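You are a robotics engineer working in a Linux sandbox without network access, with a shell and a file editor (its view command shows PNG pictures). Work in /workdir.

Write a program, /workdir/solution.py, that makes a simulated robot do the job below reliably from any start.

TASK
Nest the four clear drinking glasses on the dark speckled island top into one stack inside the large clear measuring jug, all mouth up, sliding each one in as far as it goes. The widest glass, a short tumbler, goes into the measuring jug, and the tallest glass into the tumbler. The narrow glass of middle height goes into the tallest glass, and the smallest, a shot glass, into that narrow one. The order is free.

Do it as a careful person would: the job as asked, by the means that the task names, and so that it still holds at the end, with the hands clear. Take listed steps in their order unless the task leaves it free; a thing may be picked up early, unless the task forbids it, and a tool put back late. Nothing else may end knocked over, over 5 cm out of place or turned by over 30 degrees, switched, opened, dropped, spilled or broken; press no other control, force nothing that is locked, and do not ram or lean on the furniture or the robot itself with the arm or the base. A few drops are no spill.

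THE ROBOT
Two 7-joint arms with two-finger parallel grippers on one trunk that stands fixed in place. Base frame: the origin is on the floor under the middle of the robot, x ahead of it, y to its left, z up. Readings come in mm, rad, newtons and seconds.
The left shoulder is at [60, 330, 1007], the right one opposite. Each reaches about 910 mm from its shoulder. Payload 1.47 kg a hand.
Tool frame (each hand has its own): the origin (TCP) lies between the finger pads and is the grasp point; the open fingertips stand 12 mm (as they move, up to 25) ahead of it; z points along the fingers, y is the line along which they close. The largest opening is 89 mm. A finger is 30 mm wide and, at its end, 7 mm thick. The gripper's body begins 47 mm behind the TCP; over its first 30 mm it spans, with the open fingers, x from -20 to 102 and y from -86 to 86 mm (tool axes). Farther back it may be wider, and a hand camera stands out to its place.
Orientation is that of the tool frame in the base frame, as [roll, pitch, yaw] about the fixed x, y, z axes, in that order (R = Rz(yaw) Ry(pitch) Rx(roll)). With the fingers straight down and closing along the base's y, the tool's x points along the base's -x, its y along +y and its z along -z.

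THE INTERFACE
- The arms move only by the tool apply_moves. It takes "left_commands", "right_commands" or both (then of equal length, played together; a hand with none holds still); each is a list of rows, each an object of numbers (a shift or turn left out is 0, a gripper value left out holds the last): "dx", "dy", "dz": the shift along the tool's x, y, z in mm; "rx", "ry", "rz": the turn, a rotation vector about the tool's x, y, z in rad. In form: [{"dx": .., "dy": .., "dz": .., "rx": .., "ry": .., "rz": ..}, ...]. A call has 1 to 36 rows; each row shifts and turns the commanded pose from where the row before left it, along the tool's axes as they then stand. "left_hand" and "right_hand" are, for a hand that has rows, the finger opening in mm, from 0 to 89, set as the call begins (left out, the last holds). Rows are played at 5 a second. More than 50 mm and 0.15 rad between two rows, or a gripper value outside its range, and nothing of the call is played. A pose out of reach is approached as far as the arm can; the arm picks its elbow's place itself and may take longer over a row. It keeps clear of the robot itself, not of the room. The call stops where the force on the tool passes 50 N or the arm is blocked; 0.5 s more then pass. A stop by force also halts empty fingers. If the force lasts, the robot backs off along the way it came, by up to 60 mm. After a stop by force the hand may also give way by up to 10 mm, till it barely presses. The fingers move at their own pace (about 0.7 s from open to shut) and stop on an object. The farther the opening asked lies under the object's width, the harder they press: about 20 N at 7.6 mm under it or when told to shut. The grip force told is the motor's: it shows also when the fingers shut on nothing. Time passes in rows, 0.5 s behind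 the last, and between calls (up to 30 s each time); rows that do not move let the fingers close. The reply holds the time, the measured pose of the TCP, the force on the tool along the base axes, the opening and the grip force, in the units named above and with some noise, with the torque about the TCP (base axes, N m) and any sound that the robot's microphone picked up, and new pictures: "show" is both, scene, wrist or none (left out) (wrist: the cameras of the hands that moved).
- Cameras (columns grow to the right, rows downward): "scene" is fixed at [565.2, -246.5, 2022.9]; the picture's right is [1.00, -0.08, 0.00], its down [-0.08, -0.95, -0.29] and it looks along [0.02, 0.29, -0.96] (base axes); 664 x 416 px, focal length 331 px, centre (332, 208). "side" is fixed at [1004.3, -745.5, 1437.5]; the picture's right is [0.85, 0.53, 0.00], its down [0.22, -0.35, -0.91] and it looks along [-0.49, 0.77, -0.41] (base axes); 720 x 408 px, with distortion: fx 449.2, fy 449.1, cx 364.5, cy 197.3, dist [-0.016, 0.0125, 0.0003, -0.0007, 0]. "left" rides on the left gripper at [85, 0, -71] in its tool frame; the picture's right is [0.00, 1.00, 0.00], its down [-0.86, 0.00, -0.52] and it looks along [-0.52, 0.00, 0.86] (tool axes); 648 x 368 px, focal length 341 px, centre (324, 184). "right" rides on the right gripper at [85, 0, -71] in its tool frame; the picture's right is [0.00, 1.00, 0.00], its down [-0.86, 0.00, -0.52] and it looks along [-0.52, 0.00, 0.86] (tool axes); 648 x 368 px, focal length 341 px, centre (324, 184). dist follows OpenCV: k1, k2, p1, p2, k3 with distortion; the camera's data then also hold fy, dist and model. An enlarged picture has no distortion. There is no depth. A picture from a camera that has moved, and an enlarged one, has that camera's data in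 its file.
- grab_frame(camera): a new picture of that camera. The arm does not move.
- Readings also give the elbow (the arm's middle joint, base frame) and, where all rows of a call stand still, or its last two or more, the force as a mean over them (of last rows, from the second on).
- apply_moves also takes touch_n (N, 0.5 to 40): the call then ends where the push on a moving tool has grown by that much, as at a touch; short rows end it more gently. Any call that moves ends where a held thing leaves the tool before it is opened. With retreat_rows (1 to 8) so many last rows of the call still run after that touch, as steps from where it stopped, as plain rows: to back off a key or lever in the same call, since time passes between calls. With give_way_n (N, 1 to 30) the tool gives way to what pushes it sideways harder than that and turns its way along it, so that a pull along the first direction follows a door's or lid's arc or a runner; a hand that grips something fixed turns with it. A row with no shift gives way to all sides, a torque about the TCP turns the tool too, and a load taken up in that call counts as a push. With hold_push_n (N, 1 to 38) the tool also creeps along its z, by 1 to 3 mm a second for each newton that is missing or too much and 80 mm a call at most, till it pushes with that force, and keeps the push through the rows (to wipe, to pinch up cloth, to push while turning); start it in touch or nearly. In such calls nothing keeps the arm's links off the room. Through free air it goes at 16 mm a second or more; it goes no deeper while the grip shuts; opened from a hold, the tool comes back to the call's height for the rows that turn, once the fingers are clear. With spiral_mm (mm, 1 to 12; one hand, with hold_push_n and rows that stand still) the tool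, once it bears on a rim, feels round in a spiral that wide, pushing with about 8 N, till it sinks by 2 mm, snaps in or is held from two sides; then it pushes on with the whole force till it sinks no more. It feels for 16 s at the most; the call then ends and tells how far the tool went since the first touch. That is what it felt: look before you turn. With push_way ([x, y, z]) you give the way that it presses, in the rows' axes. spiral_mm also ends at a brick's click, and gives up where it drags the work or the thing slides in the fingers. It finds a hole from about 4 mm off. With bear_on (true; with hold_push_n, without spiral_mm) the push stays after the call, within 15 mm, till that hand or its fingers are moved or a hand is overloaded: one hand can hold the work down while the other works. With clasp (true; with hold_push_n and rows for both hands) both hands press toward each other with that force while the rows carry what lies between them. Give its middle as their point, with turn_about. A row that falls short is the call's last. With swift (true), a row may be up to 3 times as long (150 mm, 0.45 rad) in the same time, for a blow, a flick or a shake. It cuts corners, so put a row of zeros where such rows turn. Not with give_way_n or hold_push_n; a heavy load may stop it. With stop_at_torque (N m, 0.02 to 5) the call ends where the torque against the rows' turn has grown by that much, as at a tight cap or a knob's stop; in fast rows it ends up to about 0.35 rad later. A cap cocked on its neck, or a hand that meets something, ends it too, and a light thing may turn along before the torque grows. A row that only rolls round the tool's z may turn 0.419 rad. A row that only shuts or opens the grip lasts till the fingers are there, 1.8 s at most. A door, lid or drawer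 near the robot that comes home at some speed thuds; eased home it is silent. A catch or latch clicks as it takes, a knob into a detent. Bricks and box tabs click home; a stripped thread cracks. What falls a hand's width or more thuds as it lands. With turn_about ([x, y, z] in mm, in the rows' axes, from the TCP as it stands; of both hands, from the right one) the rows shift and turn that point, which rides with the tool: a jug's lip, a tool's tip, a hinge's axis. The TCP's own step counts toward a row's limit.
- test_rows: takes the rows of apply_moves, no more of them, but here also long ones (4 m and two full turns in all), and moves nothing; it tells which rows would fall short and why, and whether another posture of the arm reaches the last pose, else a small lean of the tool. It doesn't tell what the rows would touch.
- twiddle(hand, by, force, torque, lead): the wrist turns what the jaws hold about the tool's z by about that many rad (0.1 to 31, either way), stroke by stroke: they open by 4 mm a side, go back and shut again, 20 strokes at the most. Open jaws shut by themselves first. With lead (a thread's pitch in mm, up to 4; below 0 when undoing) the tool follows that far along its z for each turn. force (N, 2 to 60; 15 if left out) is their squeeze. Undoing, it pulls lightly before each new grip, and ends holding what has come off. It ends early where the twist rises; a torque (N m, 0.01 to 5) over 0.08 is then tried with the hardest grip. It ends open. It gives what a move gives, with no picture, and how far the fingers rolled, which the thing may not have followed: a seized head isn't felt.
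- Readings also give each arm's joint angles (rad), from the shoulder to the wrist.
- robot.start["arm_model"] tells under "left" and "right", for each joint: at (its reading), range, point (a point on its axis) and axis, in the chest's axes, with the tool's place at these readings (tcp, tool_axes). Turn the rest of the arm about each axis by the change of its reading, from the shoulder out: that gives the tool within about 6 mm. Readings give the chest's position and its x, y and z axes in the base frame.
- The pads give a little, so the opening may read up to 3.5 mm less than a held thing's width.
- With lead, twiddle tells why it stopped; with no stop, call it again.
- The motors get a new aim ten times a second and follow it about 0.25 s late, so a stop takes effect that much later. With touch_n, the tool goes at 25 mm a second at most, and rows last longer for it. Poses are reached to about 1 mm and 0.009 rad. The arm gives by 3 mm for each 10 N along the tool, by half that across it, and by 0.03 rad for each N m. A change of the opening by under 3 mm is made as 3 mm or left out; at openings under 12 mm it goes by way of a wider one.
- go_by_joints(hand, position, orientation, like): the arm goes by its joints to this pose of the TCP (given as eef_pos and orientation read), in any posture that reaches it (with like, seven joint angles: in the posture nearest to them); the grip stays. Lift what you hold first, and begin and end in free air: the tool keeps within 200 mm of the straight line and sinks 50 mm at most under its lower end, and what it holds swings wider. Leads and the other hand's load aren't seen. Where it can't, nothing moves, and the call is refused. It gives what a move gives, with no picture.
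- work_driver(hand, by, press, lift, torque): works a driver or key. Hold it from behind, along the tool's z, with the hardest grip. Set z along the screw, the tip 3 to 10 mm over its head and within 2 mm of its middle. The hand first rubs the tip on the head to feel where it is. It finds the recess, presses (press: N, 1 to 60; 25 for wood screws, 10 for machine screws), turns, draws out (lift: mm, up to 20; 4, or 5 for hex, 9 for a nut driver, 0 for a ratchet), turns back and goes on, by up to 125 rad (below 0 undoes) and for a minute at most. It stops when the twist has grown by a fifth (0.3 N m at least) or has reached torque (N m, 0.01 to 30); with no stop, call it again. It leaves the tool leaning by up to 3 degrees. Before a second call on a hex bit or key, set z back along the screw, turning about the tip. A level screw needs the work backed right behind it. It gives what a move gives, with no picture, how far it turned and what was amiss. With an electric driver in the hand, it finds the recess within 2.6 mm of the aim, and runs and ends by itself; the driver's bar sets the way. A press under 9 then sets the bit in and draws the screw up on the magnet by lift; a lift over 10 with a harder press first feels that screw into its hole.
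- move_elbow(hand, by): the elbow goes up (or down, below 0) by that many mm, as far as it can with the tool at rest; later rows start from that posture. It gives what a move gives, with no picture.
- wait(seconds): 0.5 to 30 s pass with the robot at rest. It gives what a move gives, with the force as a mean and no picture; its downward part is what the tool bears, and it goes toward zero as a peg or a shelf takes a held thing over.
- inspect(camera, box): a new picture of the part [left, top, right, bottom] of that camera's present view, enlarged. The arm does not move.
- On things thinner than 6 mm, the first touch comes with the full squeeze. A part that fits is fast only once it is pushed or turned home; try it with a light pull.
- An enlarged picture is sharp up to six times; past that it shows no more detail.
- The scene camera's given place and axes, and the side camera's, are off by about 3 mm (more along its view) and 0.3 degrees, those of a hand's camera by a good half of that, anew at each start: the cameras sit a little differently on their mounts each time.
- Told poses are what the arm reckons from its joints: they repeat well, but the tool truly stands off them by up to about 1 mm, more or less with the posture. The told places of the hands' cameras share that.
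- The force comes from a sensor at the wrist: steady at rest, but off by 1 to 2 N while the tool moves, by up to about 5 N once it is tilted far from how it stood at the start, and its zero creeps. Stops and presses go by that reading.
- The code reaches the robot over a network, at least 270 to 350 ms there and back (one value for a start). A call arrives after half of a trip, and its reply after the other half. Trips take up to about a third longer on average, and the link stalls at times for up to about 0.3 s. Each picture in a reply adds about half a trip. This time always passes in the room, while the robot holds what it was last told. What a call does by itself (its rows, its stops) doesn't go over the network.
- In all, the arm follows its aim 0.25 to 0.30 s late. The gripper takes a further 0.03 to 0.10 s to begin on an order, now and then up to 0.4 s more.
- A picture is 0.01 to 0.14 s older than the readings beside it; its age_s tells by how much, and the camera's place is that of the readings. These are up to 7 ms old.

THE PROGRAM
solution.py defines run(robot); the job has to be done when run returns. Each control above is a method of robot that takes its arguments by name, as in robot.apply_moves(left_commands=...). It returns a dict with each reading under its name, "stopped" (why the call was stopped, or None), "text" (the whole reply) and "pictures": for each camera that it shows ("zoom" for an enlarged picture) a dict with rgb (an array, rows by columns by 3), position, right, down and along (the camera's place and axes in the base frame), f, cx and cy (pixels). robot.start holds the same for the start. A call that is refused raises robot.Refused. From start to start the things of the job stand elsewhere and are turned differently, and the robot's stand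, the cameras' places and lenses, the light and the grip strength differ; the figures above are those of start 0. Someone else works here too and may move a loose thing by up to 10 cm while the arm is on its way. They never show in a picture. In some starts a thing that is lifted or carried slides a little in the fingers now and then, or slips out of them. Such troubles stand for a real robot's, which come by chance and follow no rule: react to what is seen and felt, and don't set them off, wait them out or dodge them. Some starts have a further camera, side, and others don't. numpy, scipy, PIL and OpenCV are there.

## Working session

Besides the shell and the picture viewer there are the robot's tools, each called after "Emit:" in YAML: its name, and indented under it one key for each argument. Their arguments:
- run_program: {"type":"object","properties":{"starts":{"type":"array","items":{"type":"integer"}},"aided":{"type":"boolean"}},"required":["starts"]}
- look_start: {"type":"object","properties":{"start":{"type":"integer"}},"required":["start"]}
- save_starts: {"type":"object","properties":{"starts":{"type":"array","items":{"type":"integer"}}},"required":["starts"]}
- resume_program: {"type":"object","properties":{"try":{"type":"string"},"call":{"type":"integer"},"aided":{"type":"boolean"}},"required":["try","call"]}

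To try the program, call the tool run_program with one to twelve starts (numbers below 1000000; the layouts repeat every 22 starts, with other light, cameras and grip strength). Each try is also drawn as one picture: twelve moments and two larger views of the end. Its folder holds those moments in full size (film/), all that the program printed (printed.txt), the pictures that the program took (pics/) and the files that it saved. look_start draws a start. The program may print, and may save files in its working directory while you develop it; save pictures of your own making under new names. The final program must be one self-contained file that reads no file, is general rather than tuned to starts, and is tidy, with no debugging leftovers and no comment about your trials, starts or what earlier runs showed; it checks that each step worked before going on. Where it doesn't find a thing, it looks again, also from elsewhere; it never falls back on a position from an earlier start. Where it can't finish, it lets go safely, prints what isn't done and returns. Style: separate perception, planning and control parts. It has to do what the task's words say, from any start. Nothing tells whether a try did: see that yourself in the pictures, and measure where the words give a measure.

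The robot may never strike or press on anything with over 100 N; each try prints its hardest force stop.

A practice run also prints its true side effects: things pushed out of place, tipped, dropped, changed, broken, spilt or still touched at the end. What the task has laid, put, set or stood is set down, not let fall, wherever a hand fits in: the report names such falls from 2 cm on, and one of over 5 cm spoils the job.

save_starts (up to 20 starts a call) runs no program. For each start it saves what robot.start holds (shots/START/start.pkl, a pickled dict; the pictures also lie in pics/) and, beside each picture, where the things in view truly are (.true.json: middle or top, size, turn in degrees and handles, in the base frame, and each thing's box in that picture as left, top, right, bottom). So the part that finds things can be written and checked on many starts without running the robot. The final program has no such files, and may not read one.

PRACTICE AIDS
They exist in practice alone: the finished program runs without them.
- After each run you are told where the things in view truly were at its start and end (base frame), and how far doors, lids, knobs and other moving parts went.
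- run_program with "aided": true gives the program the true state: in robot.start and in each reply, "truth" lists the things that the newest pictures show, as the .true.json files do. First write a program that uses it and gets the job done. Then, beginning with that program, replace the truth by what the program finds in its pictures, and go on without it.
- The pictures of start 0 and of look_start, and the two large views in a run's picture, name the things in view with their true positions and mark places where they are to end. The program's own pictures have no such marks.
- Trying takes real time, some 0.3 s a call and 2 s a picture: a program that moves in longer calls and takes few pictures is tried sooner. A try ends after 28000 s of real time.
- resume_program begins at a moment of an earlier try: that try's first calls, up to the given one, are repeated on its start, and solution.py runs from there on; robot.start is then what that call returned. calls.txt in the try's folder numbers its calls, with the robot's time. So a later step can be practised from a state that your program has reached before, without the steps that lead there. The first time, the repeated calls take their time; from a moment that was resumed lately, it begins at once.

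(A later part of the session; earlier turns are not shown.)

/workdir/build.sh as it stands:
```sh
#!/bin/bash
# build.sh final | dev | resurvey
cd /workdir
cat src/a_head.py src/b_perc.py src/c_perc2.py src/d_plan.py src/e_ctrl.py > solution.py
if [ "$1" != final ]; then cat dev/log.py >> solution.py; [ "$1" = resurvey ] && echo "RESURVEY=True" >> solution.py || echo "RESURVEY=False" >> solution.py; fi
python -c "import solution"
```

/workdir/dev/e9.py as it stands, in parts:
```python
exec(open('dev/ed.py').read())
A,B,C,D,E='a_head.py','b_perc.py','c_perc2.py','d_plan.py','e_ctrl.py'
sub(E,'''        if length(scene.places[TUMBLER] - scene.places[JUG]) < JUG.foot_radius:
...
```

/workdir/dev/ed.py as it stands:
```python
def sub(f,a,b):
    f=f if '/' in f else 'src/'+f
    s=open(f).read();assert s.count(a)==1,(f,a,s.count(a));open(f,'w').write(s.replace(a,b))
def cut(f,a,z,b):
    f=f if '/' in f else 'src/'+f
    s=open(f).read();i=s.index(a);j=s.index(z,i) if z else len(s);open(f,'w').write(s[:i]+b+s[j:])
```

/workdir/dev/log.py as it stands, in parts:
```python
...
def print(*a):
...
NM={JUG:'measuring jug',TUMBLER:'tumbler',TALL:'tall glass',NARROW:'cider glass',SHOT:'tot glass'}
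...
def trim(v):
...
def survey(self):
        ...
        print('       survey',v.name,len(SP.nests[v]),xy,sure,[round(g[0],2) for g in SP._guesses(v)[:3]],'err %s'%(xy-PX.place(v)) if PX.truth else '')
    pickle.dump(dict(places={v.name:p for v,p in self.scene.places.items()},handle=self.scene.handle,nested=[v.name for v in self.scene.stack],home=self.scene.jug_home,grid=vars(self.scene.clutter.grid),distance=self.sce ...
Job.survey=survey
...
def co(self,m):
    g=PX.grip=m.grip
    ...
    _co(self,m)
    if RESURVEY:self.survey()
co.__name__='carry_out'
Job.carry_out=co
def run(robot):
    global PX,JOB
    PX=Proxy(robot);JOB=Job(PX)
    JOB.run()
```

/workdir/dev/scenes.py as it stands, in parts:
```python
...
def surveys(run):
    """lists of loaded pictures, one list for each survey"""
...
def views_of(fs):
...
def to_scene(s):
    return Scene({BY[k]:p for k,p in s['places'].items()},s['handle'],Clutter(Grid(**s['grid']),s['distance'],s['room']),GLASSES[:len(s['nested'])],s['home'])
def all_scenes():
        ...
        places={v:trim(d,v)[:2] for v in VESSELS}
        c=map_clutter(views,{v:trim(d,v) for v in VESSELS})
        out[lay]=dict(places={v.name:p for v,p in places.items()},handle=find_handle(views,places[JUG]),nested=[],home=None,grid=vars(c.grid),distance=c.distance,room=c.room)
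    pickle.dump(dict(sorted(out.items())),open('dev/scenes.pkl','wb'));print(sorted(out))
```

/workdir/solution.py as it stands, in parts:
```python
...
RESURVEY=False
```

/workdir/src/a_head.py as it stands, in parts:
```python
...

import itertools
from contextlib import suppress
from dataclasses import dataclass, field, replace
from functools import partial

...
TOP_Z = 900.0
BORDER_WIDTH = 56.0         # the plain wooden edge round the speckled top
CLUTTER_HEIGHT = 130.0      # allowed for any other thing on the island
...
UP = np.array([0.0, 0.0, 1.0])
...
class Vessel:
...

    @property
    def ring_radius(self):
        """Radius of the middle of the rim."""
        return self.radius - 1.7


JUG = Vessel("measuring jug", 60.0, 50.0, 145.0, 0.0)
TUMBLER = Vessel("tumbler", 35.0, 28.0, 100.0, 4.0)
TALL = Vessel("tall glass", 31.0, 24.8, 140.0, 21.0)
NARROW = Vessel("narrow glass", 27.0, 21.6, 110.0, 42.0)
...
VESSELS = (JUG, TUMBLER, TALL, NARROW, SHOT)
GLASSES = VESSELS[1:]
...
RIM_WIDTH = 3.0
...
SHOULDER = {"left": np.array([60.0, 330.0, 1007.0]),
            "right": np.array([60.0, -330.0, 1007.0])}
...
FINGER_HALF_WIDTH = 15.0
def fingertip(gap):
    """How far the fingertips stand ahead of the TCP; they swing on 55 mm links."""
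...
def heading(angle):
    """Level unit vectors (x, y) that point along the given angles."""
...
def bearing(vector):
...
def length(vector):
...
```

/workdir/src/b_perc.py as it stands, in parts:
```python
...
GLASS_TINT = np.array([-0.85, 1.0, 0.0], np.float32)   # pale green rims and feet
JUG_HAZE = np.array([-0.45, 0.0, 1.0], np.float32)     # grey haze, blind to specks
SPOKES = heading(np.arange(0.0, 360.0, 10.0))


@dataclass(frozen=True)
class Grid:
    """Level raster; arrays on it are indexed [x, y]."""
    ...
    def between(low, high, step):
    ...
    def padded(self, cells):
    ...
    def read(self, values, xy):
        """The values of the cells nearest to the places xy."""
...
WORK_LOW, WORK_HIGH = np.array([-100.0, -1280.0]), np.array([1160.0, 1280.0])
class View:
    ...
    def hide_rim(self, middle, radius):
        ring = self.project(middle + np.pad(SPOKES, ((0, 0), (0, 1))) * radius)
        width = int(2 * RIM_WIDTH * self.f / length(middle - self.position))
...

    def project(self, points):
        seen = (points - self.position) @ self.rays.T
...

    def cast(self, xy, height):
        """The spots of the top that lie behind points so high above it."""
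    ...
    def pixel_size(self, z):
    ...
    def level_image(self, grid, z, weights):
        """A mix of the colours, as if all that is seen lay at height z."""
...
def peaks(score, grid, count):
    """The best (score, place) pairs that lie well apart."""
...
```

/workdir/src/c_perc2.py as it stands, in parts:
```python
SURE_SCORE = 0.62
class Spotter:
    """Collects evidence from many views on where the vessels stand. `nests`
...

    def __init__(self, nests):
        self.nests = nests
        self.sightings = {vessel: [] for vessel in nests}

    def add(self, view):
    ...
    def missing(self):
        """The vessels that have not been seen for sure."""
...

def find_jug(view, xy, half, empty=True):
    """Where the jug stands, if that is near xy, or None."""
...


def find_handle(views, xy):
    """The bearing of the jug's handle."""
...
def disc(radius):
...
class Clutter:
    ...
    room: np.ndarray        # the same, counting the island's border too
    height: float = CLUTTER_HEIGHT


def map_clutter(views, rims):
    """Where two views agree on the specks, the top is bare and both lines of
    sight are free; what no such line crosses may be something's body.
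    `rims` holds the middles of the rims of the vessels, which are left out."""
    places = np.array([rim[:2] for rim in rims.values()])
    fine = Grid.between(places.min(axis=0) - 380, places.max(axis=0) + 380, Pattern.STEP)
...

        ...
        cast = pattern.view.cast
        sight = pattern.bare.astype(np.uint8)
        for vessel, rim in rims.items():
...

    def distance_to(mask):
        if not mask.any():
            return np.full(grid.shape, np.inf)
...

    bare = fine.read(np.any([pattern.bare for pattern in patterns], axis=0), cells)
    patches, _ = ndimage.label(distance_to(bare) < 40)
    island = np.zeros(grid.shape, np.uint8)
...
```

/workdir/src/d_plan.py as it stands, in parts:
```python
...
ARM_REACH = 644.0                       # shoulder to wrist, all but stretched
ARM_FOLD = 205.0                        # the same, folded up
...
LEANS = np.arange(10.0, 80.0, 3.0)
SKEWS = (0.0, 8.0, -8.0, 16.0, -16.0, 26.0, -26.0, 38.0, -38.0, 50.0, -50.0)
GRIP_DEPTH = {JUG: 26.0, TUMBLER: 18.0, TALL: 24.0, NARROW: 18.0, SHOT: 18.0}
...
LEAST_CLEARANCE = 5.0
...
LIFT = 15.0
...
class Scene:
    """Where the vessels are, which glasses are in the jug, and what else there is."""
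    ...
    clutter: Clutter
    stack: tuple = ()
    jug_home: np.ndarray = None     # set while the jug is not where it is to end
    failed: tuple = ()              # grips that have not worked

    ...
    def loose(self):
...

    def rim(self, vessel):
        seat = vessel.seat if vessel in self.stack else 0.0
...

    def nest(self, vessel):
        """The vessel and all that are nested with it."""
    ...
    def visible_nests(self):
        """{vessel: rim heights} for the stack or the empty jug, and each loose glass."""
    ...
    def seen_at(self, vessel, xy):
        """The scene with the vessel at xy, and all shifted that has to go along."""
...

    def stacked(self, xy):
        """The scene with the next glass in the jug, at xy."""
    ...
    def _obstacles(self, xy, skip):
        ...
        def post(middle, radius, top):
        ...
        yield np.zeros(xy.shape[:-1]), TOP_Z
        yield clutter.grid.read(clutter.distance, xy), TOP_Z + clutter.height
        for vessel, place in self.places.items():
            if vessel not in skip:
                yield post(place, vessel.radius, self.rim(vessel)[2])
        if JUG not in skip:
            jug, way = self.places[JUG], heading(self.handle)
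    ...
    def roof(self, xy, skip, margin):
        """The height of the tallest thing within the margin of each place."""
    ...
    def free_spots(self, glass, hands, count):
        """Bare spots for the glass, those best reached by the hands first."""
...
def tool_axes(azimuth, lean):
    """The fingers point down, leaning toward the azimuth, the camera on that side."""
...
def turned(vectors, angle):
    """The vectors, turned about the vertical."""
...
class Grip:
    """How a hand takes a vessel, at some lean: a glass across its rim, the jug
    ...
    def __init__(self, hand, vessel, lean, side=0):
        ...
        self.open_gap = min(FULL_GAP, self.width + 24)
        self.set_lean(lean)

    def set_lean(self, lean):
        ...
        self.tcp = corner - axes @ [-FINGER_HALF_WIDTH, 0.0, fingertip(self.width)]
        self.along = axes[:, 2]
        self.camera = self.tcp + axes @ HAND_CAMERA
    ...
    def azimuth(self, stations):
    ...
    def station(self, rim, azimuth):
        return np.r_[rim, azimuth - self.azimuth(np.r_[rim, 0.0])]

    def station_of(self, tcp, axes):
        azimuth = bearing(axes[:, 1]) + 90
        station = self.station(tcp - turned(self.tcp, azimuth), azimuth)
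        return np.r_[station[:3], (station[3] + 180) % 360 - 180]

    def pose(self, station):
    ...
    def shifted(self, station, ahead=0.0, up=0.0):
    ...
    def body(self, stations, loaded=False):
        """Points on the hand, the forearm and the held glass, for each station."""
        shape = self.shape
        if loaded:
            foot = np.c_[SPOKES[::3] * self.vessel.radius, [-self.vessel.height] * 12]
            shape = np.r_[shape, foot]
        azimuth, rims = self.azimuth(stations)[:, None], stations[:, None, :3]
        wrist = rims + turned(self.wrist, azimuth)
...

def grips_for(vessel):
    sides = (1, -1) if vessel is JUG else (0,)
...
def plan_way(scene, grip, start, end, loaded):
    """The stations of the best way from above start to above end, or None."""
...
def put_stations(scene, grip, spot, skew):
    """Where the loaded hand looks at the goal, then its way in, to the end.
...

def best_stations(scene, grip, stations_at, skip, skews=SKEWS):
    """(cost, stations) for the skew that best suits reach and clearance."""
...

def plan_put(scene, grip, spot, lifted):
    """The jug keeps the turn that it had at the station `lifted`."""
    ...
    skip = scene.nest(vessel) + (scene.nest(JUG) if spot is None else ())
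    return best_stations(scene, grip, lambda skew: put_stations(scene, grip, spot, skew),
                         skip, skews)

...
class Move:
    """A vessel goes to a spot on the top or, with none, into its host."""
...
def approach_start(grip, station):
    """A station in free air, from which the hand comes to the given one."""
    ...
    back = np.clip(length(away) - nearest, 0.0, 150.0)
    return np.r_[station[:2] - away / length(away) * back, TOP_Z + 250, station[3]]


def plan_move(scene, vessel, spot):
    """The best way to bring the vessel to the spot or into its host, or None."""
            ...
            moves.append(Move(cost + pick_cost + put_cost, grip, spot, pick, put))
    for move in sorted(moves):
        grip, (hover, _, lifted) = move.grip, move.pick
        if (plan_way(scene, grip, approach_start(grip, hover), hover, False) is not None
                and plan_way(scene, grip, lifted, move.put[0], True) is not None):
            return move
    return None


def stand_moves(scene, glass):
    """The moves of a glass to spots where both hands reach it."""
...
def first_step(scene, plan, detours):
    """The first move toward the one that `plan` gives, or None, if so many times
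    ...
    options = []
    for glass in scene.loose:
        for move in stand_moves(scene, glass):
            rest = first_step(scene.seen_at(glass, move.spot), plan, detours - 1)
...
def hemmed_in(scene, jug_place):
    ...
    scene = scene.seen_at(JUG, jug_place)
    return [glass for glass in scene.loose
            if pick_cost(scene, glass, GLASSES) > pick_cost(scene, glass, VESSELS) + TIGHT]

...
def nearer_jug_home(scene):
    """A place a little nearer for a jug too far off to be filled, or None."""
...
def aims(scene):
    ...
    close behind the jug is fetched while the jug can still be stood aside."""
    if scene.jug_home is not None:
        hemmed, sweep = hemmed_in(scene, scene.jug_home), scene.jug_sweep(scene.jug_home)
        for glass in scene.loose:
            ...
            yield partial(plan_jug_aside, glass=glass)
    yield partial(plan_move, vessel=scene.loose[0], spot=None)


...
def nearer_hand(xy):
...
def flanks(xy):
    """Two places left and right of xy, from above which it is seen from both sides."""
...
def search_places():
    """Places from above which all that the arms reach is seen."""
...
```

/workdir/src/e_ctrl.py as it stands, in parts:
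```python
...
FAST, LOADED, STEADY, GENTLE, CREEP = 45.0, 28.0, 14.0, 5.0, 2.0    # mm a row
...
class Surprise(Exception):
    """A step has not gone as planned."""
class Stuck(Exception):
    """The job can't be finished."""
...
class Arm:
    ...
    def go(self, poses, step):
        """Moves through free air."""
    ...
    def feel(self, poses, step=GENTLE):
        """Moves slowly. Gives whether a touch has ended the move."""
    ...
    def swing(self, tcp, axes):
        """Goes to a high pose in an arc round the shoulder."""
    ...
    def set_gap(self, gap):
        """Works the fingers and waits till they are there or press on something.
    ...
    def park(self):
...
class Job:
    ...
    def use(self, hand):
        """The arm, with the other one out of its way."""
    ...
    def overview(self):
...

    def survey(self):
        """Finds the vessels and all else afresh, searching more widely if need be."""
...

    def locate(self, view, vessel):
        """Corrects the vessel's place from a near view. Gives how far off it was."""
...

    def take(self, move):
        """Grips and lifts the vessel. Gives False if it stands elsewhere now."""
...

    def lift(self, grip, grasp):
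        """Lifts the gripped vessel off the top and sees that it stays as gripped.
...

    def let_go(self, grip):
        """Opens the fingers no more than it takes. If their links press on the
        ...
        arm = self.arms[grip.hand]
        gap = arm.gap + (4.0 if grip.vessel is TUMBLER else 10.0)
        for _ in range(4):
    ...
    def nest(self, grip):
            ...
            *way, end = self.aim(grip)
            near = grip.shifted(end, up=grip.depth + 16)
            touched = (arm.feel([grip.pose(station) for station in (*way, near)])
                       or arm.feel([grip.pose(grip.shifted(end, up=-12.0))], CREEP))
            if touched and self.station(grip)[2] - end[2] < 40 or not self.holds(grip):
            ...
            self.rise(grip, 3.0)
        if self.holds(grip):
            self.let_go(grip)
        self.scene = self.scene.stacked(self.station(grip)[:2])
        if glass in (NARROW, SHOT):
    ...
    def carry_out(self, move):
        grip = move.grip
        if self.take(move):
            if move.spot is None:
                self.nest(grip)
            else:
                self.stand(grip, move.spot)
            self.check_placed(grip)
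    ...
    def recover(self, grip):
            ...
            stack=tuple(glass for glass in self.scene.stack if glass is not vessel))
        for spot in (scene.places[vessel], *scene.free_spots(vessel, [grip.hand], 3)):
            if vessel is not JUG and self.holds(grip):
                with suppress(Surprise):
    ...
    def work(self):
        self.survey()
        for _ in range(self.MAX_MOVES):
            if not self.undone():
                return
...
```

```bash
cd /workdir && python - <<'E'
exec(open('dev/ed.py').read())
sub('a_head.py','''        return self.radius - 1.7
''','''        return self.radius - 1.7

    def radius_at(self, along):
        """Outer radius so far from its middle toward the mouth."""
        return np.interp(along / self.height, (-0.5, 0.5), (self.foot_radius, self.radius))
''')
sub('a_head.py','import itertools\n','import copy\nimport itertools\n')
sub('b_perc.py','''    def project(self, points):''','''    def highlights(self):
        """A view whose first two colours tell, from 0 to 1, where there is a thin
        line and where a patch of the glasses' tint."""
        view, tint = copy.copy(self), self.rgb @ GLASS_TINT
        view.rgb = self.rgb * 0
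        for channel, size in enumerate((4.0, 30.0)):
            side = 2 * int(size / self.pixel_size(TOP_Z) + 0.5) + 1
            lead = ndimage.white_tophat(np.nan_to_num(tint), side)
            view.rgb[..., channel] += ndimage.maximum_filter(np.clip(lead / 20 - 0.5, 0, 1), 3)
        return view

    def project(self, points):''')
sub('c_perc2.py','def find_jug(','''def lying_hoops(glass, way, margin):
    """Points round the rim and round the foot of a glass that lies with its mouth
    toward the bearing `way`, from the spot of the top under its middle."""
    hoops = []
    for along in (glass.height / 2 - 1.5, 4.0 - glass.height / 2):
        radius = glass.radius_at(along)
        across, up = SPOKES[::2].T * (radius + margin)
        hoops.append(np.c_[along * heading(way) + np.outer(across, heading(way + 90)),
                           radius + up])
    return np.array(hoops)


def find_lying(views, glass, grid, ways):
    """(place of its middle, bearing of its mouth) if the glass lies somewhere on
    the grid, along one of the ways, or None."""
    pad = int((glass.height / 2 + glass.radius) / grid.step)
    views = [view.highlights() for view in views]

    @cache
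    def evidence(channel, level):
        images = np.array([view.level_image(grid.padded(pad), TOP_Z + level * grid.step,
                                            np.eye(3, dtype=np.float32)[channel])
                           for view in views])
        seen = np.count_nonzero(~np.isnan(images), axis=0)
        return np.float32(np.nansum(images, axis=0) / np.maximum(seen, min(len(views), 3)))

    def share(channel, hoop):
        return sum(evidence(channel, level)[pad + i:, pad + j:][:grid.shape[0], :grid.shape[1]]
                   for i, j, level in np.rint(hoop / grid.step).astype(int)) / len(hoop)

    fits = []
    for way in ways:
        rim, foot = lying_hoops(glass, way, -1.7)
        fits.append((*peaks(np.sqrt(share(0, rim) * share(1, foot)), grid, 1)[0], way))
    score, place, way = max(fits, key=lambda fit: fit[0])
    return (place, way, score) if score > 0.0 else None


def find_jug(''')
sub('a_head.py','import partial','import cache, partial')
E
python --version; cat > dev/t13.py <<'E'
exec(open('/workdir/dev/scenes.py').read())
for run in sys.argv[1:]:
  for fs in surveys('runs/'+run)[1:]:
    views,ds=views_of(fs);d=ds[-1];done=False
    for g in GLASSES:
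        t=d['truth'][NM[g]]
        if not any(d['truth'][NM[x]]['tilt']>60 for x in GLASSES):continue
        t0=time.time();c=np.array([trim(d,v)[:2] for v in VESSELS if trim(d,v)[0]>0])
        grid=Grid.between(c.min(0)-250,c.max(0)+250,2.5)
        p,w,s=find_lying(views[1:],g,grid,np.arange(0,360,3.))
        print(run,len(views),g.name,t['tilt'],t['centre'],t['yaw'],'->',p,w,round(s,2),'%.0fs'%(time.time()-t0))
E
python dev/t13.py 017_start53 017_start16 018_start4
```

```text
Python 3.13.15
017_start53 23 tumbler 0 [607.0, 164.0, 950.0] 170.0 -> [682. 154.] 174.0 0.34 1s
017_start53 23 tall glass 0 [553.0, -386.0, 970.0] -59.0 -> [662.  156.5] 171.0 0.29 1s
017_start53 23 narrow glass 0 [538.0, 368.0, 955.0] -78.0 -> [ 539.5 -206. ] 102.0 0.36 1s
017_start53 23 shot glass 88 [517.0, -122.0, 921.0] 22.0 -> [ 517. -121.] 291.0 0.87 1s
017_start16 20 tumbler 0 [520.0, 180.0, 950.0] 125.0 -> [577.5 266.5] 129.0 0.42 1s
017_start16 20 tall glass 0 [547.0, -301.0, 970.0] -100.0 -> [537.5 234. ] 69.0 0.54 1s
017_start16 20 narrow glass 88 [585.0, 264.0, 924.0] 23.0 -> [582.5 264. ] 117.0 0.76 1s
017_start16 20 shot glass 89 [574.0, 285.0, 925.0] 27.0 -> [572.5 284. ] 120.0 0.8 1s
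018_start4 21 tumbler 0 [872.0, -29.0, 954.0] 164.0 -> [903.5  -5.5] 30.0 0.4 1s
018_start4 21 tall glass 1 [872.0, -31.0, 991.0] -46.0 -> [908.5  14.5] 51.0 0.36 1s
018_start4 21 narrow glass 88 [-374.0, 308.0, 24.0] -123.0 -> [888.5  -8. ] 51.0 0.44 1s
018_start4 21 shot glass 0 [736.0, -173.0, 938.0] 72.0 -> [916.  -10.5] 24.0 0.49 1s
```

```bash
cd /workdir && cat > dev/e10.py <<'E'
exec(open('dev/ed.py').read())
A,B,C,D,E='a_head.py','b_perc.py','c_perc2.py','d_plan.py','e_ctrl.py'
cut(C,"def find_lying(","    pad = int((glass.height",'''def find_lying(views, glass):
    """(place of its middle, bearing of its mouth) if the glass lies on its side
    somewhere on the top, or None."""
    grid = Grid.between(WORK_LOW, WORK_HIGH, 2.5)
''')
sub(C,"[view.highlights() for view in views]","[view.highlights() for view in views if view.on_hand]")
sub(C,"np.maximum(seen, min(len(views), 3))","np.maximum(seen, 3)")
sub(C,"    for way in ways:\n","    for way in np.arange(0.0, 360.0, 3.0):\n")
sub(C,"(place, way, score) if score > 0.0 else None","(place, way) if score > SURE_SCORE else None")
sub(C,"lying_hoops(glass, way, -1.7)","lying_hoops(glass, way)")
sub(C,"lying_hoops(glass, way, margin)","lying_hoops(glass, way)")
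sub(C,"(radius + margin)","(radius - RIM_WIDTH / 2)")
sub(C,'''    def __init__(self, nests):
        self.nests = nests
        self.sightings = {vessel: [] for vessel in nests}
''','''    def __init__(self, nests, views):
        self.nests = nests
        self.sightings = {vessel: [] for vessel in nests}
        for view in views:
            self.add(view)
''')
sub(C,'''@dataclass
class Clutter''','''def cover(grid, xy, margin):
    """Which cells lie within the margin of the convex hull of the places xy."""
    hull = cv2.convexHull(np.rint((xy - grid.origin) / grid.step).astype(np.int32))
    mask = cv2.fillConvexPoly(np.zeros(grid.shape[::-1], np.uint8), hull, 1)
    return cv2.dilate(mask, disc(round(margin / grid.step))).T > 0


@dataclass
class Clutter''')
sub(C,"def map_clutter(views, rims):","def map_clutter(views, outlines):")
sub(C,'''    `rims` holds the middles of the rims of the vessels, which are left out."""
    places = np.array([rim[:2] for rim in rims.values()])''','''    `outlines` holds points round each of the vessels, which are left out."""
    places = np.array([points[:, :2].mean(axis=0) for points in outlines])''')
cut(C,"        sight = pattern.bare.astype","\n    def distance_to",'''        sight = pattern.bare.copy()
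        for points in outlines:
            sight |= cover(fine, cast(points[:, :2], points[:, 2:] - TOP_Z), 14)
        for k, level in enumerate(levels):
            free[k] |= fine.read(sight, cast(cells, level))
''')
cut(C,"    patches, _ = ndimage.label","    feet =",'''    if not bare.any():
        return None
    patches, _ = ndimage.label(distance_to(bare) < 40)
    island = cover(grid, cells[bare & (patches == np.bincount(patches[bare]).argmax())], 0)
    inland = distance_to(~ndimage.binary_erosion(island)) > BORDER_WIDTH
    hidden = inland & ~free
    for points in outlines:
        hidden &= ~cover(grid, points[:, :2], 20)
''')
sub(C,"    height: float = CLUTTER_HEIGHT\n","")
sub(D,"TOP_Z + clutter.height","TOP_Z + CLUTTER_HEIGHT")

sub(D,"    stack: tuple = ()\n","    stack: tuple = ()\n    lying: dict = field(default_factory=dict)   # bearings of tipped glasses' mouths\n")
sub(D,"    def nest(self, vessel):",'''    def outline(self, vessel):
        """Points round the vessel's rim and foot."""
        foot = np.r_[self.places[vessel], TOP_Z]
        if vessel in self.lying:
            return foot + np.concatenate(lying_hoops(vessel, self.lying[vessel]))
        return np.r_[self.rim(vessel) + RING * vessel.radius, foot + RING * vessel.foot_radius]

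    def nest(self, vessel):''')
sub(B,"SPOKES = heading(np.arange(0.0, 360.0, 10.0))\n","SPOKES = heading(np.arange(0.0, 360.0, 10.0))\nRING = np.pad(SPOKES, ((0, 0), (0, 1)))\n")
sub(B,"middle + np.pad(SPOKES, ((0, 0), (0, 1))) * radius","middle + RING * radius")
sub(D,"    def stacked(self, xy):",'''    def laid(self, glass, xy, way):
        return replace(self.seen_at(glass, xy), lying={**self.lying, glass: way})

    def stacked(self, xy):''')
sub(D,'''            if vessel not in skip:
                yield post(place, vessel.radius, self.rim(vessel)[2])
''','''            if vessel in self.lying and vessel not in skip:
                for share in (-0.35, 0.0, 0.35):
                    yield post(place + share * vessel.height * heading(self.lying[vessel]),
                               1.2 * vessel.radius, TOP_Z + 2 * vessel.radius)
            elif vessel not in skip:
                yield post(place, vessel.radius, self.rim(vessel)[2])
''')
cut(D,"        self.set_lean(lean)\n","        self.along = axes",'''        self.load = RING[::3] * vessel.radius - vessel.height * UP
        self.set_lean(lean)

    def _tcp_at(self, lean):
        """The TCP from the station: the fingers' lower corner is at the grip's depth."""
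        slope = np.tan(np.radians(max(lean, 1.0)))
        ahead = min(self.depth / slope, 2 * FINGER_HALF_WIDTH * np.cos(np.radians(lean)))
        corner = np.array([min((self.depth * slope - ahead) / 2, 4.0),
                           self.side * self.vessel.ring_radius, -self.depth])
        return corner - tool_axes(0.0, lean) @ [-FINGER_HALF_WIDTH, 0, fingertip(self.width)]

    def set_lean(self, lean):
        self.lean, self.tcp = lean, self._tcp_at(lean)
        axes = tool_axes(0.0, lean)
''')
sub(D,'''        return np.r_[rim, azimuth - self.azimuth(np.r_[rim, 0.0])]
''','''        return np.r_[rim, (azimuth - self.azimuth(np.r_[rim, 0.0]) + 180) % 360 - 180]
''')
sub(D,'''        station = self.station(tcp - turned(self.tcp, azimuth), azimuth)
        return np.r_[station[:3], (station[3] + 180) % 360 - 180]
''','''        return self.station(tcp - turned(self.tcp, azimuth), azimuth)
''')
cut(D,"        shape = self.shape\n","        azimuth, rims =","        shape = np.r_[self.shape, self.load] if loaded else self.shape\n")
sub(D,"def grips_for(vessel):",'''class BodyGrip(Grip):
    """How a hand takes a lying glass: across its body, leaning along it. `mouth`
    is 0 where the mouth points along the hand's azimuth, else 180. The station
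    is the glass's own height above its lowest point, over its middle. When the
    hand's lean is changed, the glass turns with it."""

    def __init__(self, hand, glass, lean, mouth):
        self.mouth, self.first_lean = mouth, lean
        self.offset = -np.sign(lean) * (glass.height / 2 - min(glass.height / 3, 36.0))
        super().__init__(hand, glass, lean)
        self.depth = glass.height - glass.radius + 18
        self.lift = LIFT
        self.width = 2 * glass.radius_at(-self.offset if mouth else self.offset)
        self.load = np.concatenate(np.linspace(*lying_hoops(glass, mouth), 4)) - glass.height * UP

    def _tcp_at(self, lean):
        glass, (cos, sin) = self.vessel, heading(lean - self.first_lean)
        middle = glass.height * (sin / 2 - 1) + glass.radius_at(0.0) * cos
        return np.array([self.offset * cos - 9 * sin, 0, middle + self.offset * sin + 9 * cos])

    def hover(self, station):
        return self.shifted(station, up=self.vessel.radius + 28)

    def righting(self):
        """The grips that lead on from this one till the glass is upright, if any do."""
        upright, grips = self.first_lean + 87.5, []
        if not self.mouth and upright < LEANS[-1]:
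            for lean in np.linspace(self.first_lean, upright, 7):
                grips.append(copy.copy(self))
                grips[-1].set_lean(lean)
        return grips


def grips_for(vessel):''')
sub(D,'''    for move in sorted(moves):
        grip, (hover, _, lifted) = move.grip, move.pick
        if (plan_way(scene, grip, approach_start(grip, hover), hover, False) is not None
                and plan_way(scene, grip, lifted, move.put[0], True) is not None):
            return move
    return None
''','''    return next((move for move in sorted(moves) if has_ways(scene, move)), None)


def lying_moves(scene, glass, leans):
    """The moves that lay a lying glass on a bare spot, turned this way or that."""
    spots = {hand: scene.free_spots(glass, [hand], 4) for hand in SHOULDER}
    for hand, lean, mouth in itertools.product(SHOULDER, leans, (0.0, 180.0)):
        grip = BodyGrip(hand, glass, lean, mouth)
        skews = grip.station(scene.rim(glass), scene.lying[glass] - mouth)[3:]
        cost, pick = best_stations(scene, grip, partial(pick_stations, scene, grip),
                                   (glass,), skews[np.abs(skews) < 150])
        if pick is None:
            continue
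        cost += 3 * sum(map(grip.is_like, scene.failed))
        for spot, skew in itertools.product(spots[hand], range(-125, 126, 25)):
            put_cost, put = best_stations(
                scene, grip, partial(put_stations, scene, grip, spot), (glass,), [skew])
            if put is not None:
                yield Move(cost + put_cost + 0.01 * length(spot - pick[1][:2]),
                           grip, spot, pick, put)


def plan_righting(scene, glass):
    """The best move that stands a lying glass up, or None."""
    for move in sorted(lying_moves(scene, glass, RIGHTING_LEANS)):
        grips = move.grip.righting()
        if grips and all(np.isfinite(station_cost(scene, grip, move.put, (glass,)))
                         for grip in grips) and has_ways(scene, move):
            return move
    return None


def plan_relaying(scene, glass):
    """The best move that lays a lying glass so that it can be stood up, or None."""
    for move in sorted(lying_moves(scene, glass, RELAYING_LEANS))[:150]:
        way = move.grip.azimuth(move.put[-1]) + move.grip.mouth
        if plan_righting(scene.laid(glass, move.spot, way), glass) and has_ways(scene, move):
            return move
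    return None
''')
sub(D,"def plan_move(scene, vessel, spot):",'''def has_ways(scene, move):
    """Whether the hand gets to the vessel, and with it to the goal."""
    grip, (hover, _, lifted) = move.grip, move.pick
    start = approach_start(grip, hover)
    return (grip.stretch(start) < ARM_REACH
            and plan_way(scene, grip, start, hover, False) is not None
            and plan_way(scene, grip, lifted, move.put[0], True) is not None)


def plan_move(scene, vessel, spot):''')
sub(D,'''    return np.r_[station[:2] - away / length(away) * back, TOP_Z + 250, station[3]]''',
'''    return np.r_[station[:2] - back * heading(bearing(away)), TOP_Z + 230 + grip.depth,
                 station[3]]''')
cut(D,"def best_stations","def plan_put",'''def station_cost(scene, grip, stations, skip):
    """How badly the stations suit reach and clearance; infinite if not at all."""
    stretch = grip.stretch(stations)
    if stretch.max() > ARM_REACH or stretch.min() < ARM_FOLD:
        return np.inf
    clearance = scene.clearance(grip.body(stations), skip)
    if clearance < LEAST_CLEARANCE:
        return np.inf
    return 0.12 * max(stretch.max() - 622, 0) + 0.03 * max(28 - clearance, 0) ** 2


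def best_stations(scene, grip, stations_at, skip, skews=SKEWS):
    """(cost, stations) for the best of the skews, which come by rising size."""
    best = (np.inf, None)
    for skew in skews:
        cost = 0.05 * abs(skew)
        stations = stations_at(skew) if cost < best[0] else None
        if stations is not None:
            cost += station_cost(scene, grip, stations, skip)
            if cost < best[0]:
                best = (cost, stations)
    return best


def plan_pick(scene, grip, ignored=()):
    return best_stations(scene, grip, partial(pick_stations, scene, grip),
                         scene.nest(grip.vessel) + ignored)


''')
sub(D,'''    return best_stations(scene, grip, lambda skew: put_stations(scene, grip, spot, skew),
                         skip, skews)''','''    return best_stations(scene, grip, partial(put_stations, scene, grip, spot), skip, skews)''')
sub(D,"SKEWS = (0.0","RIGHTING_LEANS = (-12.0, -20.0, -28.0)  # for taking a lying glass to stand it up\nRELAYING_LEANS = (2.0, 15.0, 30.0, 45.0, 55.0)  # and to lay it elsewhere\nSKEWS = (0.0")
sub(D,'''    if scene.jug_home is not None:
        hemmed,''','''    for glass, plan in itertools.product(scene.lying, (plan_righting, plan_relaying)):
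        yield partial(plan, glass=glass)
    if scene.jug_home is not None:
        hemmed,''')
sub(D,'''        for glass in scene.loose:
            gap =''','''        for glass in scene.standing:
            gap =''')
sub(D,'''    yield partial(plan_move, vessel=scene.loose[0], spot=None)
''','''    if scene.loose[0] in scene.standing:
        yield partial(plan_move, vessel=scene.loose[0], spot=None)
''')
sub(D,'''    for glass in scene.loose:
        for move in stand''','''    for glass in scene.standing:
        for move in stand''')
sub(D,"[glass for glass in scene.loose\n            if pick_cost","[glass for glass in scene.standing\n            if pick_cost")
sub(D,"    def rim(self, vessel):",'''    @property
    def standing(self):
        return [glass for glass in self.loose if glass not in self.lying]

    def rim(self, vessel):''')
sub(D,"for glass, plan in itertools.product(scene.lying, (plan_righting, plan_relaying)):\n        yield partial(plan, glass=glass)","for glass in scene.lying:\n        yield partial(plan_picking_up, glass=glass)")
sub(D,"def stand_moves","def plan_picking_up(scene, glass):\n    return plan_righting(scene, glass) or plan_relaying(scene, glass)\n\n\ndef stand_moves")

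cut(E,"    def survey(self):","    def locate",'''    def search(self):
        """Views of all the vessels from both sides, or else of the whole work area,
        and a Spotter that has seen them."""
        for arm in self.arms.values():
            arm.park()
        views, looked = [self.overview()], []
        spotter = Spotter(self.scene.visible_nests(), views)
        for wide in (False, False, True, False):
            places = [side for xy, _ in spotter.verdict().values() for side in flanks(xy)]
            if wide and spotter.missing():
                places = search_places()
            for view in self.look_at(places, looked):
                views.append(view)
                spotter.add(view)
        return views, spotter

    def survey(self):
        """Finds the vessels and all else afresh. A glass that stands nowhere may lie
        on its side, or have gone into the stack."""
        views, spotter = self.search()
        scene = replace(self.scene, lying={})
        for glass in set(spotter.missing()) & set(scene.loose):
            found = find_lying(views, glass)
            scene = scene.laid(glass, *found) if found else scene
        if scene.stack and scene.loose and len(spotter.missing()) > len(scene.lying):
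            fuller = scene.stacked(scene.places[TUMBLER])
            second = Spotter(fuller.visible_nests(), views)
            if set(second.missing()) == set(scene.lying):
                scene, spotter = fuller, second
        verdict = spotter.verdict()
        for vessel in spotter.nests.keys() - scene.lying.keys():
            if vessel in spotter.missing():
                raise Stuck(f"the {vessel.name} is nowhere to be seen")
            scene = scene.seen_at(vessel, verdict[vessel][0])
        if not scene.stack and length(scene.places[TUMBLER] - scene.places[JUG]) < 50:
            scene = scene.stacked(scene.places[TUMBLER])
        clutter = map_clutter(views, [scene.outline(vessel) for vessel in VESSELS])
        if clutter is None:
            raise Stuck("the island top can't be made out")
        self.scene = replace(scene, handle=find_handle(views, scene.places[JUG]),
                             clutter=clutter)

''')
cut(E,"    def take(self, move):","    def lift(self",'''    def approach(self, grip, hover):
        arm = self.use(grip.hand)
        arm.set_gap(grip.open_gap)
        arm.swing(*grip.pose(approach_start(grip, hover)))
        self.travel(grip, hover, False)

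    def grasp(self, grip, stations):
        """Feels through the stations, and closes the fingers at the last."""
        arm = self.arms[grip.hand]
        if arm.feel([grip.pose(station) for station in stations]):
            raise Surprise(f"the fingers have met the {grip.vessel.name}")
        arm.set_gap(0.0)
        self.check_hold(grip)

    def take(self, move):
        """Grips and lifts the vessel. Gives False if it stands elsewhere now."""
        grip, (hover, grasp, _) = move.grip, move.pick
        self.approach(grip, hover)
        if self.locate(self.arms[grip.hand].view(), grip.vessel) > 10:
            return False
        if grip.vessel is JUG and self.scene.jug_home is None:
            self.scene = replace(self.scene, jug_home=self.scene.places[JUG])
        grasp = grip.station(self.scene.rim(grip.vessel), grip.azimuth(grasp))
        self.grasp(grip, [grip.shifted(grasp, up=grip.depth + 3), grasp])
        self.lift(grip, grasp)
        return True

    def pick_up(self, move):
        """Brings a lying glass to a bare spot and, if the grip allows, stands it up."""
        grip, (hover, grasp, lifted) = move.grip, move.pick
        arm, righting = self.arms[grip.hand], grip.righting()
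        self.approach(grip, hover)
        self.grasp(grip, [grasp])
        arm.go([grip.pose(lifted)], GENTLE)
        self.travel(grip, move.put[0], True)
        if righting:
            try:
                arm.go([step.pose(move.put[0]) for step in righting], GENTLE)
            finally:
                grip.set_lean(bearing((-arm.axes[2, 2], arm.axes[2, 0])))
        self.check_hold(grip)
        self.lower(grip)
        arm.set_gap(grip.open_gap)
        self.withdraw(grip)

''')
sub(E,'''    def let_go(self, grip):''','''    def let_go(self, grip, by=10.0):''')
sub(E,"arm.gap + (4.0 if grip.vessel is TUMBLER else 10.0)","arm.gap + by")
sub(E,'''        if self.holds(grip):
            self.let_go(grip)
        self.scene = self.scene.stacked''','''        if self.holds(grip):
            self.let_go(grip, 4.0 if glass is TUMBLER else 10.0)
        self.scene = self.scene.stacked''')
sub(E,'''            near = grip.shifted(end, up=grip.depth + 16)
''','''            near = grip.shifted(end, up=grip.depth + 16)
            beyond = np.r_[end[:2], TOP_Z + glass.seat + glass.height - 12, end[3]]
''')
sub(E,"arm.feel([grip.pose(grip.shifted(end, up=-12.0))], CREEP))","arm.feel([grip.pose(beyond)], CREEP))")
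sub(E,'''        grip = move.grip
        if self.take(move):''','''        grip = move.grip
        if grip.vessel in self.scene.lying:
            self.pick_up(move)
            self.survey()
            return
        if self.take(move):''')
sub(E,'''        for spot in (scene.places[vessel], *scene.free_spots(vessel, [grip.hand], 3)):
''','''        spots = [scene.places[vessel], *scene.free_spots(vessel, [grip.hand], 4)]
        for spot in sorted(spots, key=lambda xy: length(xy - self.station(grip)[:2])):
''')
sub(E,'''        self.survey()
        for _ in range(self.MAX_MOVES):''','''        self.survey()
        self.scene = replace(self.scene, jug_home=nearer_jug_home(self.scene))
        for _ in range(self.MAX_MOVES):''')
sub('dev/scenes.py',"{v:trim(d,v) for v in VESSELS})\n        out","[Scene(places,0,None).outline(v) for v in VESSELS])\n        out")
E
python dev/e10.py && ./build.sh dev && python dev/scenes.py make && cat > dev/p2.py <<'E'
exec(open('/workdir/dev/scenes.py').read())
import collections
rng=np.random.default_rng(int(sys.argv[1]));sc=all_scenes();c=collections.Counter();T=[]
for i in range(60):
    k=rng.integers(22);s=sc[k];n=rng.integers(4);g=GLASSES[n]
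    for _ in range(n):s=s.stacked(s.places[JUG])
    while True:
        j=s.places[JUG];p=j+heading(bearing(SHOULDER[nearer_hand(j)][:2]-j)+rng.uniform(-100,100))*rng.uniform(100,260);w=rng.uniform(0,360)
        s2=s.laid(g,p,w);o=s2.outline(g);o=np.r_[o,(o[:18]+o[18:])/2]
        if s2.roof(o[:,:2],(g,),1).max()<=900 and s.clutter.grid.read(ndimage.maximum_filter(s.clutter.room,11),p)>0:break
    t=time.time();m=plan_picking_up(s2,g);r='none' if m is None else 'direct' if m.grip.righting() else 'relay'
    if m is None:
        m=first_step(s2,partial(plan_picking_up,glass=g),1);r='detour' if m else r
    c[r]+=1;T.append(time.time()-t)
    h=nearer_hand(p)
    if m is None:print(k,g.name,p.astype(int),'r',int(length(p-SHOULDER[h][:2])),'skew',int((w-bearing(p-SHOULDER[h][:2])+180)%360-180),'jug',int(length(p-j)),int((w-bearing(j-p)+180)%360-180),'clut',s.clutter.grid.read(s.clutter.distance,p).round(),'%.0fs'%T[-1])
print(c,np.percentile(T,[50,90,100]))
E
python dev/p2.py 1 > v/1.txt & python dev/p2.py 2; wait; cat v/1.txt
```

```text
[0, 1, 2, 3, 4, 5, 6, 7, 8, 9, 10, 11, 12, 13, 14, 15, 16, 17, 18, 19, 20, 21]Traceback (most recent call last):
Traceback (most recent call last):
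  File "/workdir/dev/p2.py", line 9, in <module>
    s2=s.laid(g,p,w);o=s2.outline(g);o=np.r_[o,(o[:18]+o[18:])/2]
  File "<string>", line 631, in laid
  File "/workdir/dev/p2.py", line 9, in <module>
    s2=s.laid(g,p,w);o=s2.outline(g);o=np.r_[o,(o[:18]+o[18:])/2]
  File "<string>", line 631, in laid
TypeError: 'NoneType' object is not a mapping
TypeError: 'NoneType' object is not a mapping
```

```bash
cd /workdir && sed -i "s/,s\['home'\])/,jug_home=s['home'])/" dev/scenes.py && (timeout 550 python dev/p2.py 1 > v/1.txt & timeout 550 python dev/p2.py 2; wait; cat v/1.txt)
```

```text
4 narrow glass [ 945 -228] r 891 skew 134 jug 209 27 clut 55.0 1s
0 tumbler [774 197] r 727 skew -28 jug 181 9 clut 46.0 6s
11 tall glass [701 115] r 676 skew 22 jug 147 131 clut 96.0 4s
13 shot glass [803 175] r 759 skew 5 jug 109 91 clut 72.0 0s
6 tumbler [631  98] r 616 skew 113 jug 113 86 clut 213.0 5s
17 tumbler [ 827 -277] r 768 skew -106 jug 189 162 clut 72.0 5s
8 narrow glass [ 934 -209] r 883 skew -102 jug 213 151 clut 114.0 1s
18 shot glass [741 171] r 700 skew 73 jug 110 134 clut 63.0 0s
7 tall glass [790 121] r 759 skew 32 jug 124 123 clut 63.0 5s
17 tumbler [705 -24] r 713 skew 39 jug 125 95 clut 204.0 6s
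12 tall glass [709 220] r 658 skew 89 jug 170 149 clut 72.0 150s
Counter({'direct': 30, 'relay': 16, 'none': 11, 'detour': 3}) [  0.4   4.7 150. ]
21 tumbler [612 -70] r 610 skew 69 jug 132 92 clut 268.0 6s
12 shot glass [755 173] r 712 skew -39 jug 113 30 clut 78.0 0s
1 narrow glass [722 -23] r 729 skew -87 jug 110 -108 clut 222.0 2s
16 tumbler [628 112] r 609 skew -111 jug 116 -92 clut 160.0 5s
3 tall glass [674 126] r 647 skew -66 jug 141 30 clut 76.0 5s
3 narrow glass [653 154] r 619 skew 167 jug 160 -103 clut 48.0 2s
20 tumbler [ 769 -285] r 710 skew 102 jug 164 -3 clut 92.0 4s
9 tall glass [ 691 -265] r 634 skew 155 jug 104 95 clut 217.0 2s
1 narrow glass [693  51] r 692 skew 90 jug 105 65 clut 152.0 2s
21 tall glass [679  17] r 693 skew 89 jug 107 115 clut 165.0 4s
8 shot glass [814 100] r 788 skew 146 jug 118 -156 clut 98.0 0s
3 tumbler [550  83] r 549 skew 56 jug 103 83 clut 155.0 6s
3 tall glass [647 112] r 626 skew -171 jug 118 -84 clut 90.0 4s
Counter({'direct': 27, 'relay': 19, 'none': 13, 'detour': 1}) [0.6 4.3 6. ]
```

```bash
cd /workdir && python - <<'E'
exec(open('dev/ed.py').read())
sub('d_plan.py',"        self.lift = LIFT\n","        self.lift, self.open_gap = LIFT, 2 * glass.radius + 11\n")
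sub('dev/log.py',"    JOB.run()\n","    if RESURVEY:tip(JOB)\n    JOB.run()\n")
sub('dev/log.py',"    if RESURVEY:self.survey()\n","")
sub('dev/log.py',"    pickle.dump(dict(places={v.name:p","    for v,w in self.scene.lying.items():print('       lying',v.name,self.scene.places[v],w,PX.truth and PX.truth[NM[v]])\n    pickle.dump(dict(lying={v.name:w for v,w in self.scene.lying.items()},places={v.name:p")
sub('dev/log.py',"def run(robot):",'''def tip(job):
    job.survey();s=job.scene;rng=np.random.default_rng(int(abs(PX.start['pictures']['scene']['position'][0])*10))
    for _ in range(3000):
        g=GLASSES[rng.integers(4)];p=s.places[g];w=heading(rng.uniform(0,360));h=nearer_hand(p);grip=Grip(h,g,float(rng.uniform(10,45)))
        line=p+np.outer(np.linspace(50,g.height+40,6),w)
        if s.roof(line,(g,),75).max()>900 or s.clutter.grid.read(s.clutter.room,line).min()<8:continue
        a=np.r_[p-w*(g.radius+40),900+g.height,0];b=np.r_[p+w*(g.height*.45),900+g.height,0]
        if np.isfinite(station_cost(s,grip,np.array([a,b,grip.hover(a)]),(g,))):break
    print('The test tips',g.name,round(bearing(w)))
    job.approach(grip,grip.hover(a));arm=job.arms[h];arm.set_gap(0);arm.go([grip.pose(a)],STEADY);arm.go([grip.pose(b)],STEADY);job.withdraw(grip)
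def run(robot):''')
E
./build.sh resurvey
```

```text
(no output)
```

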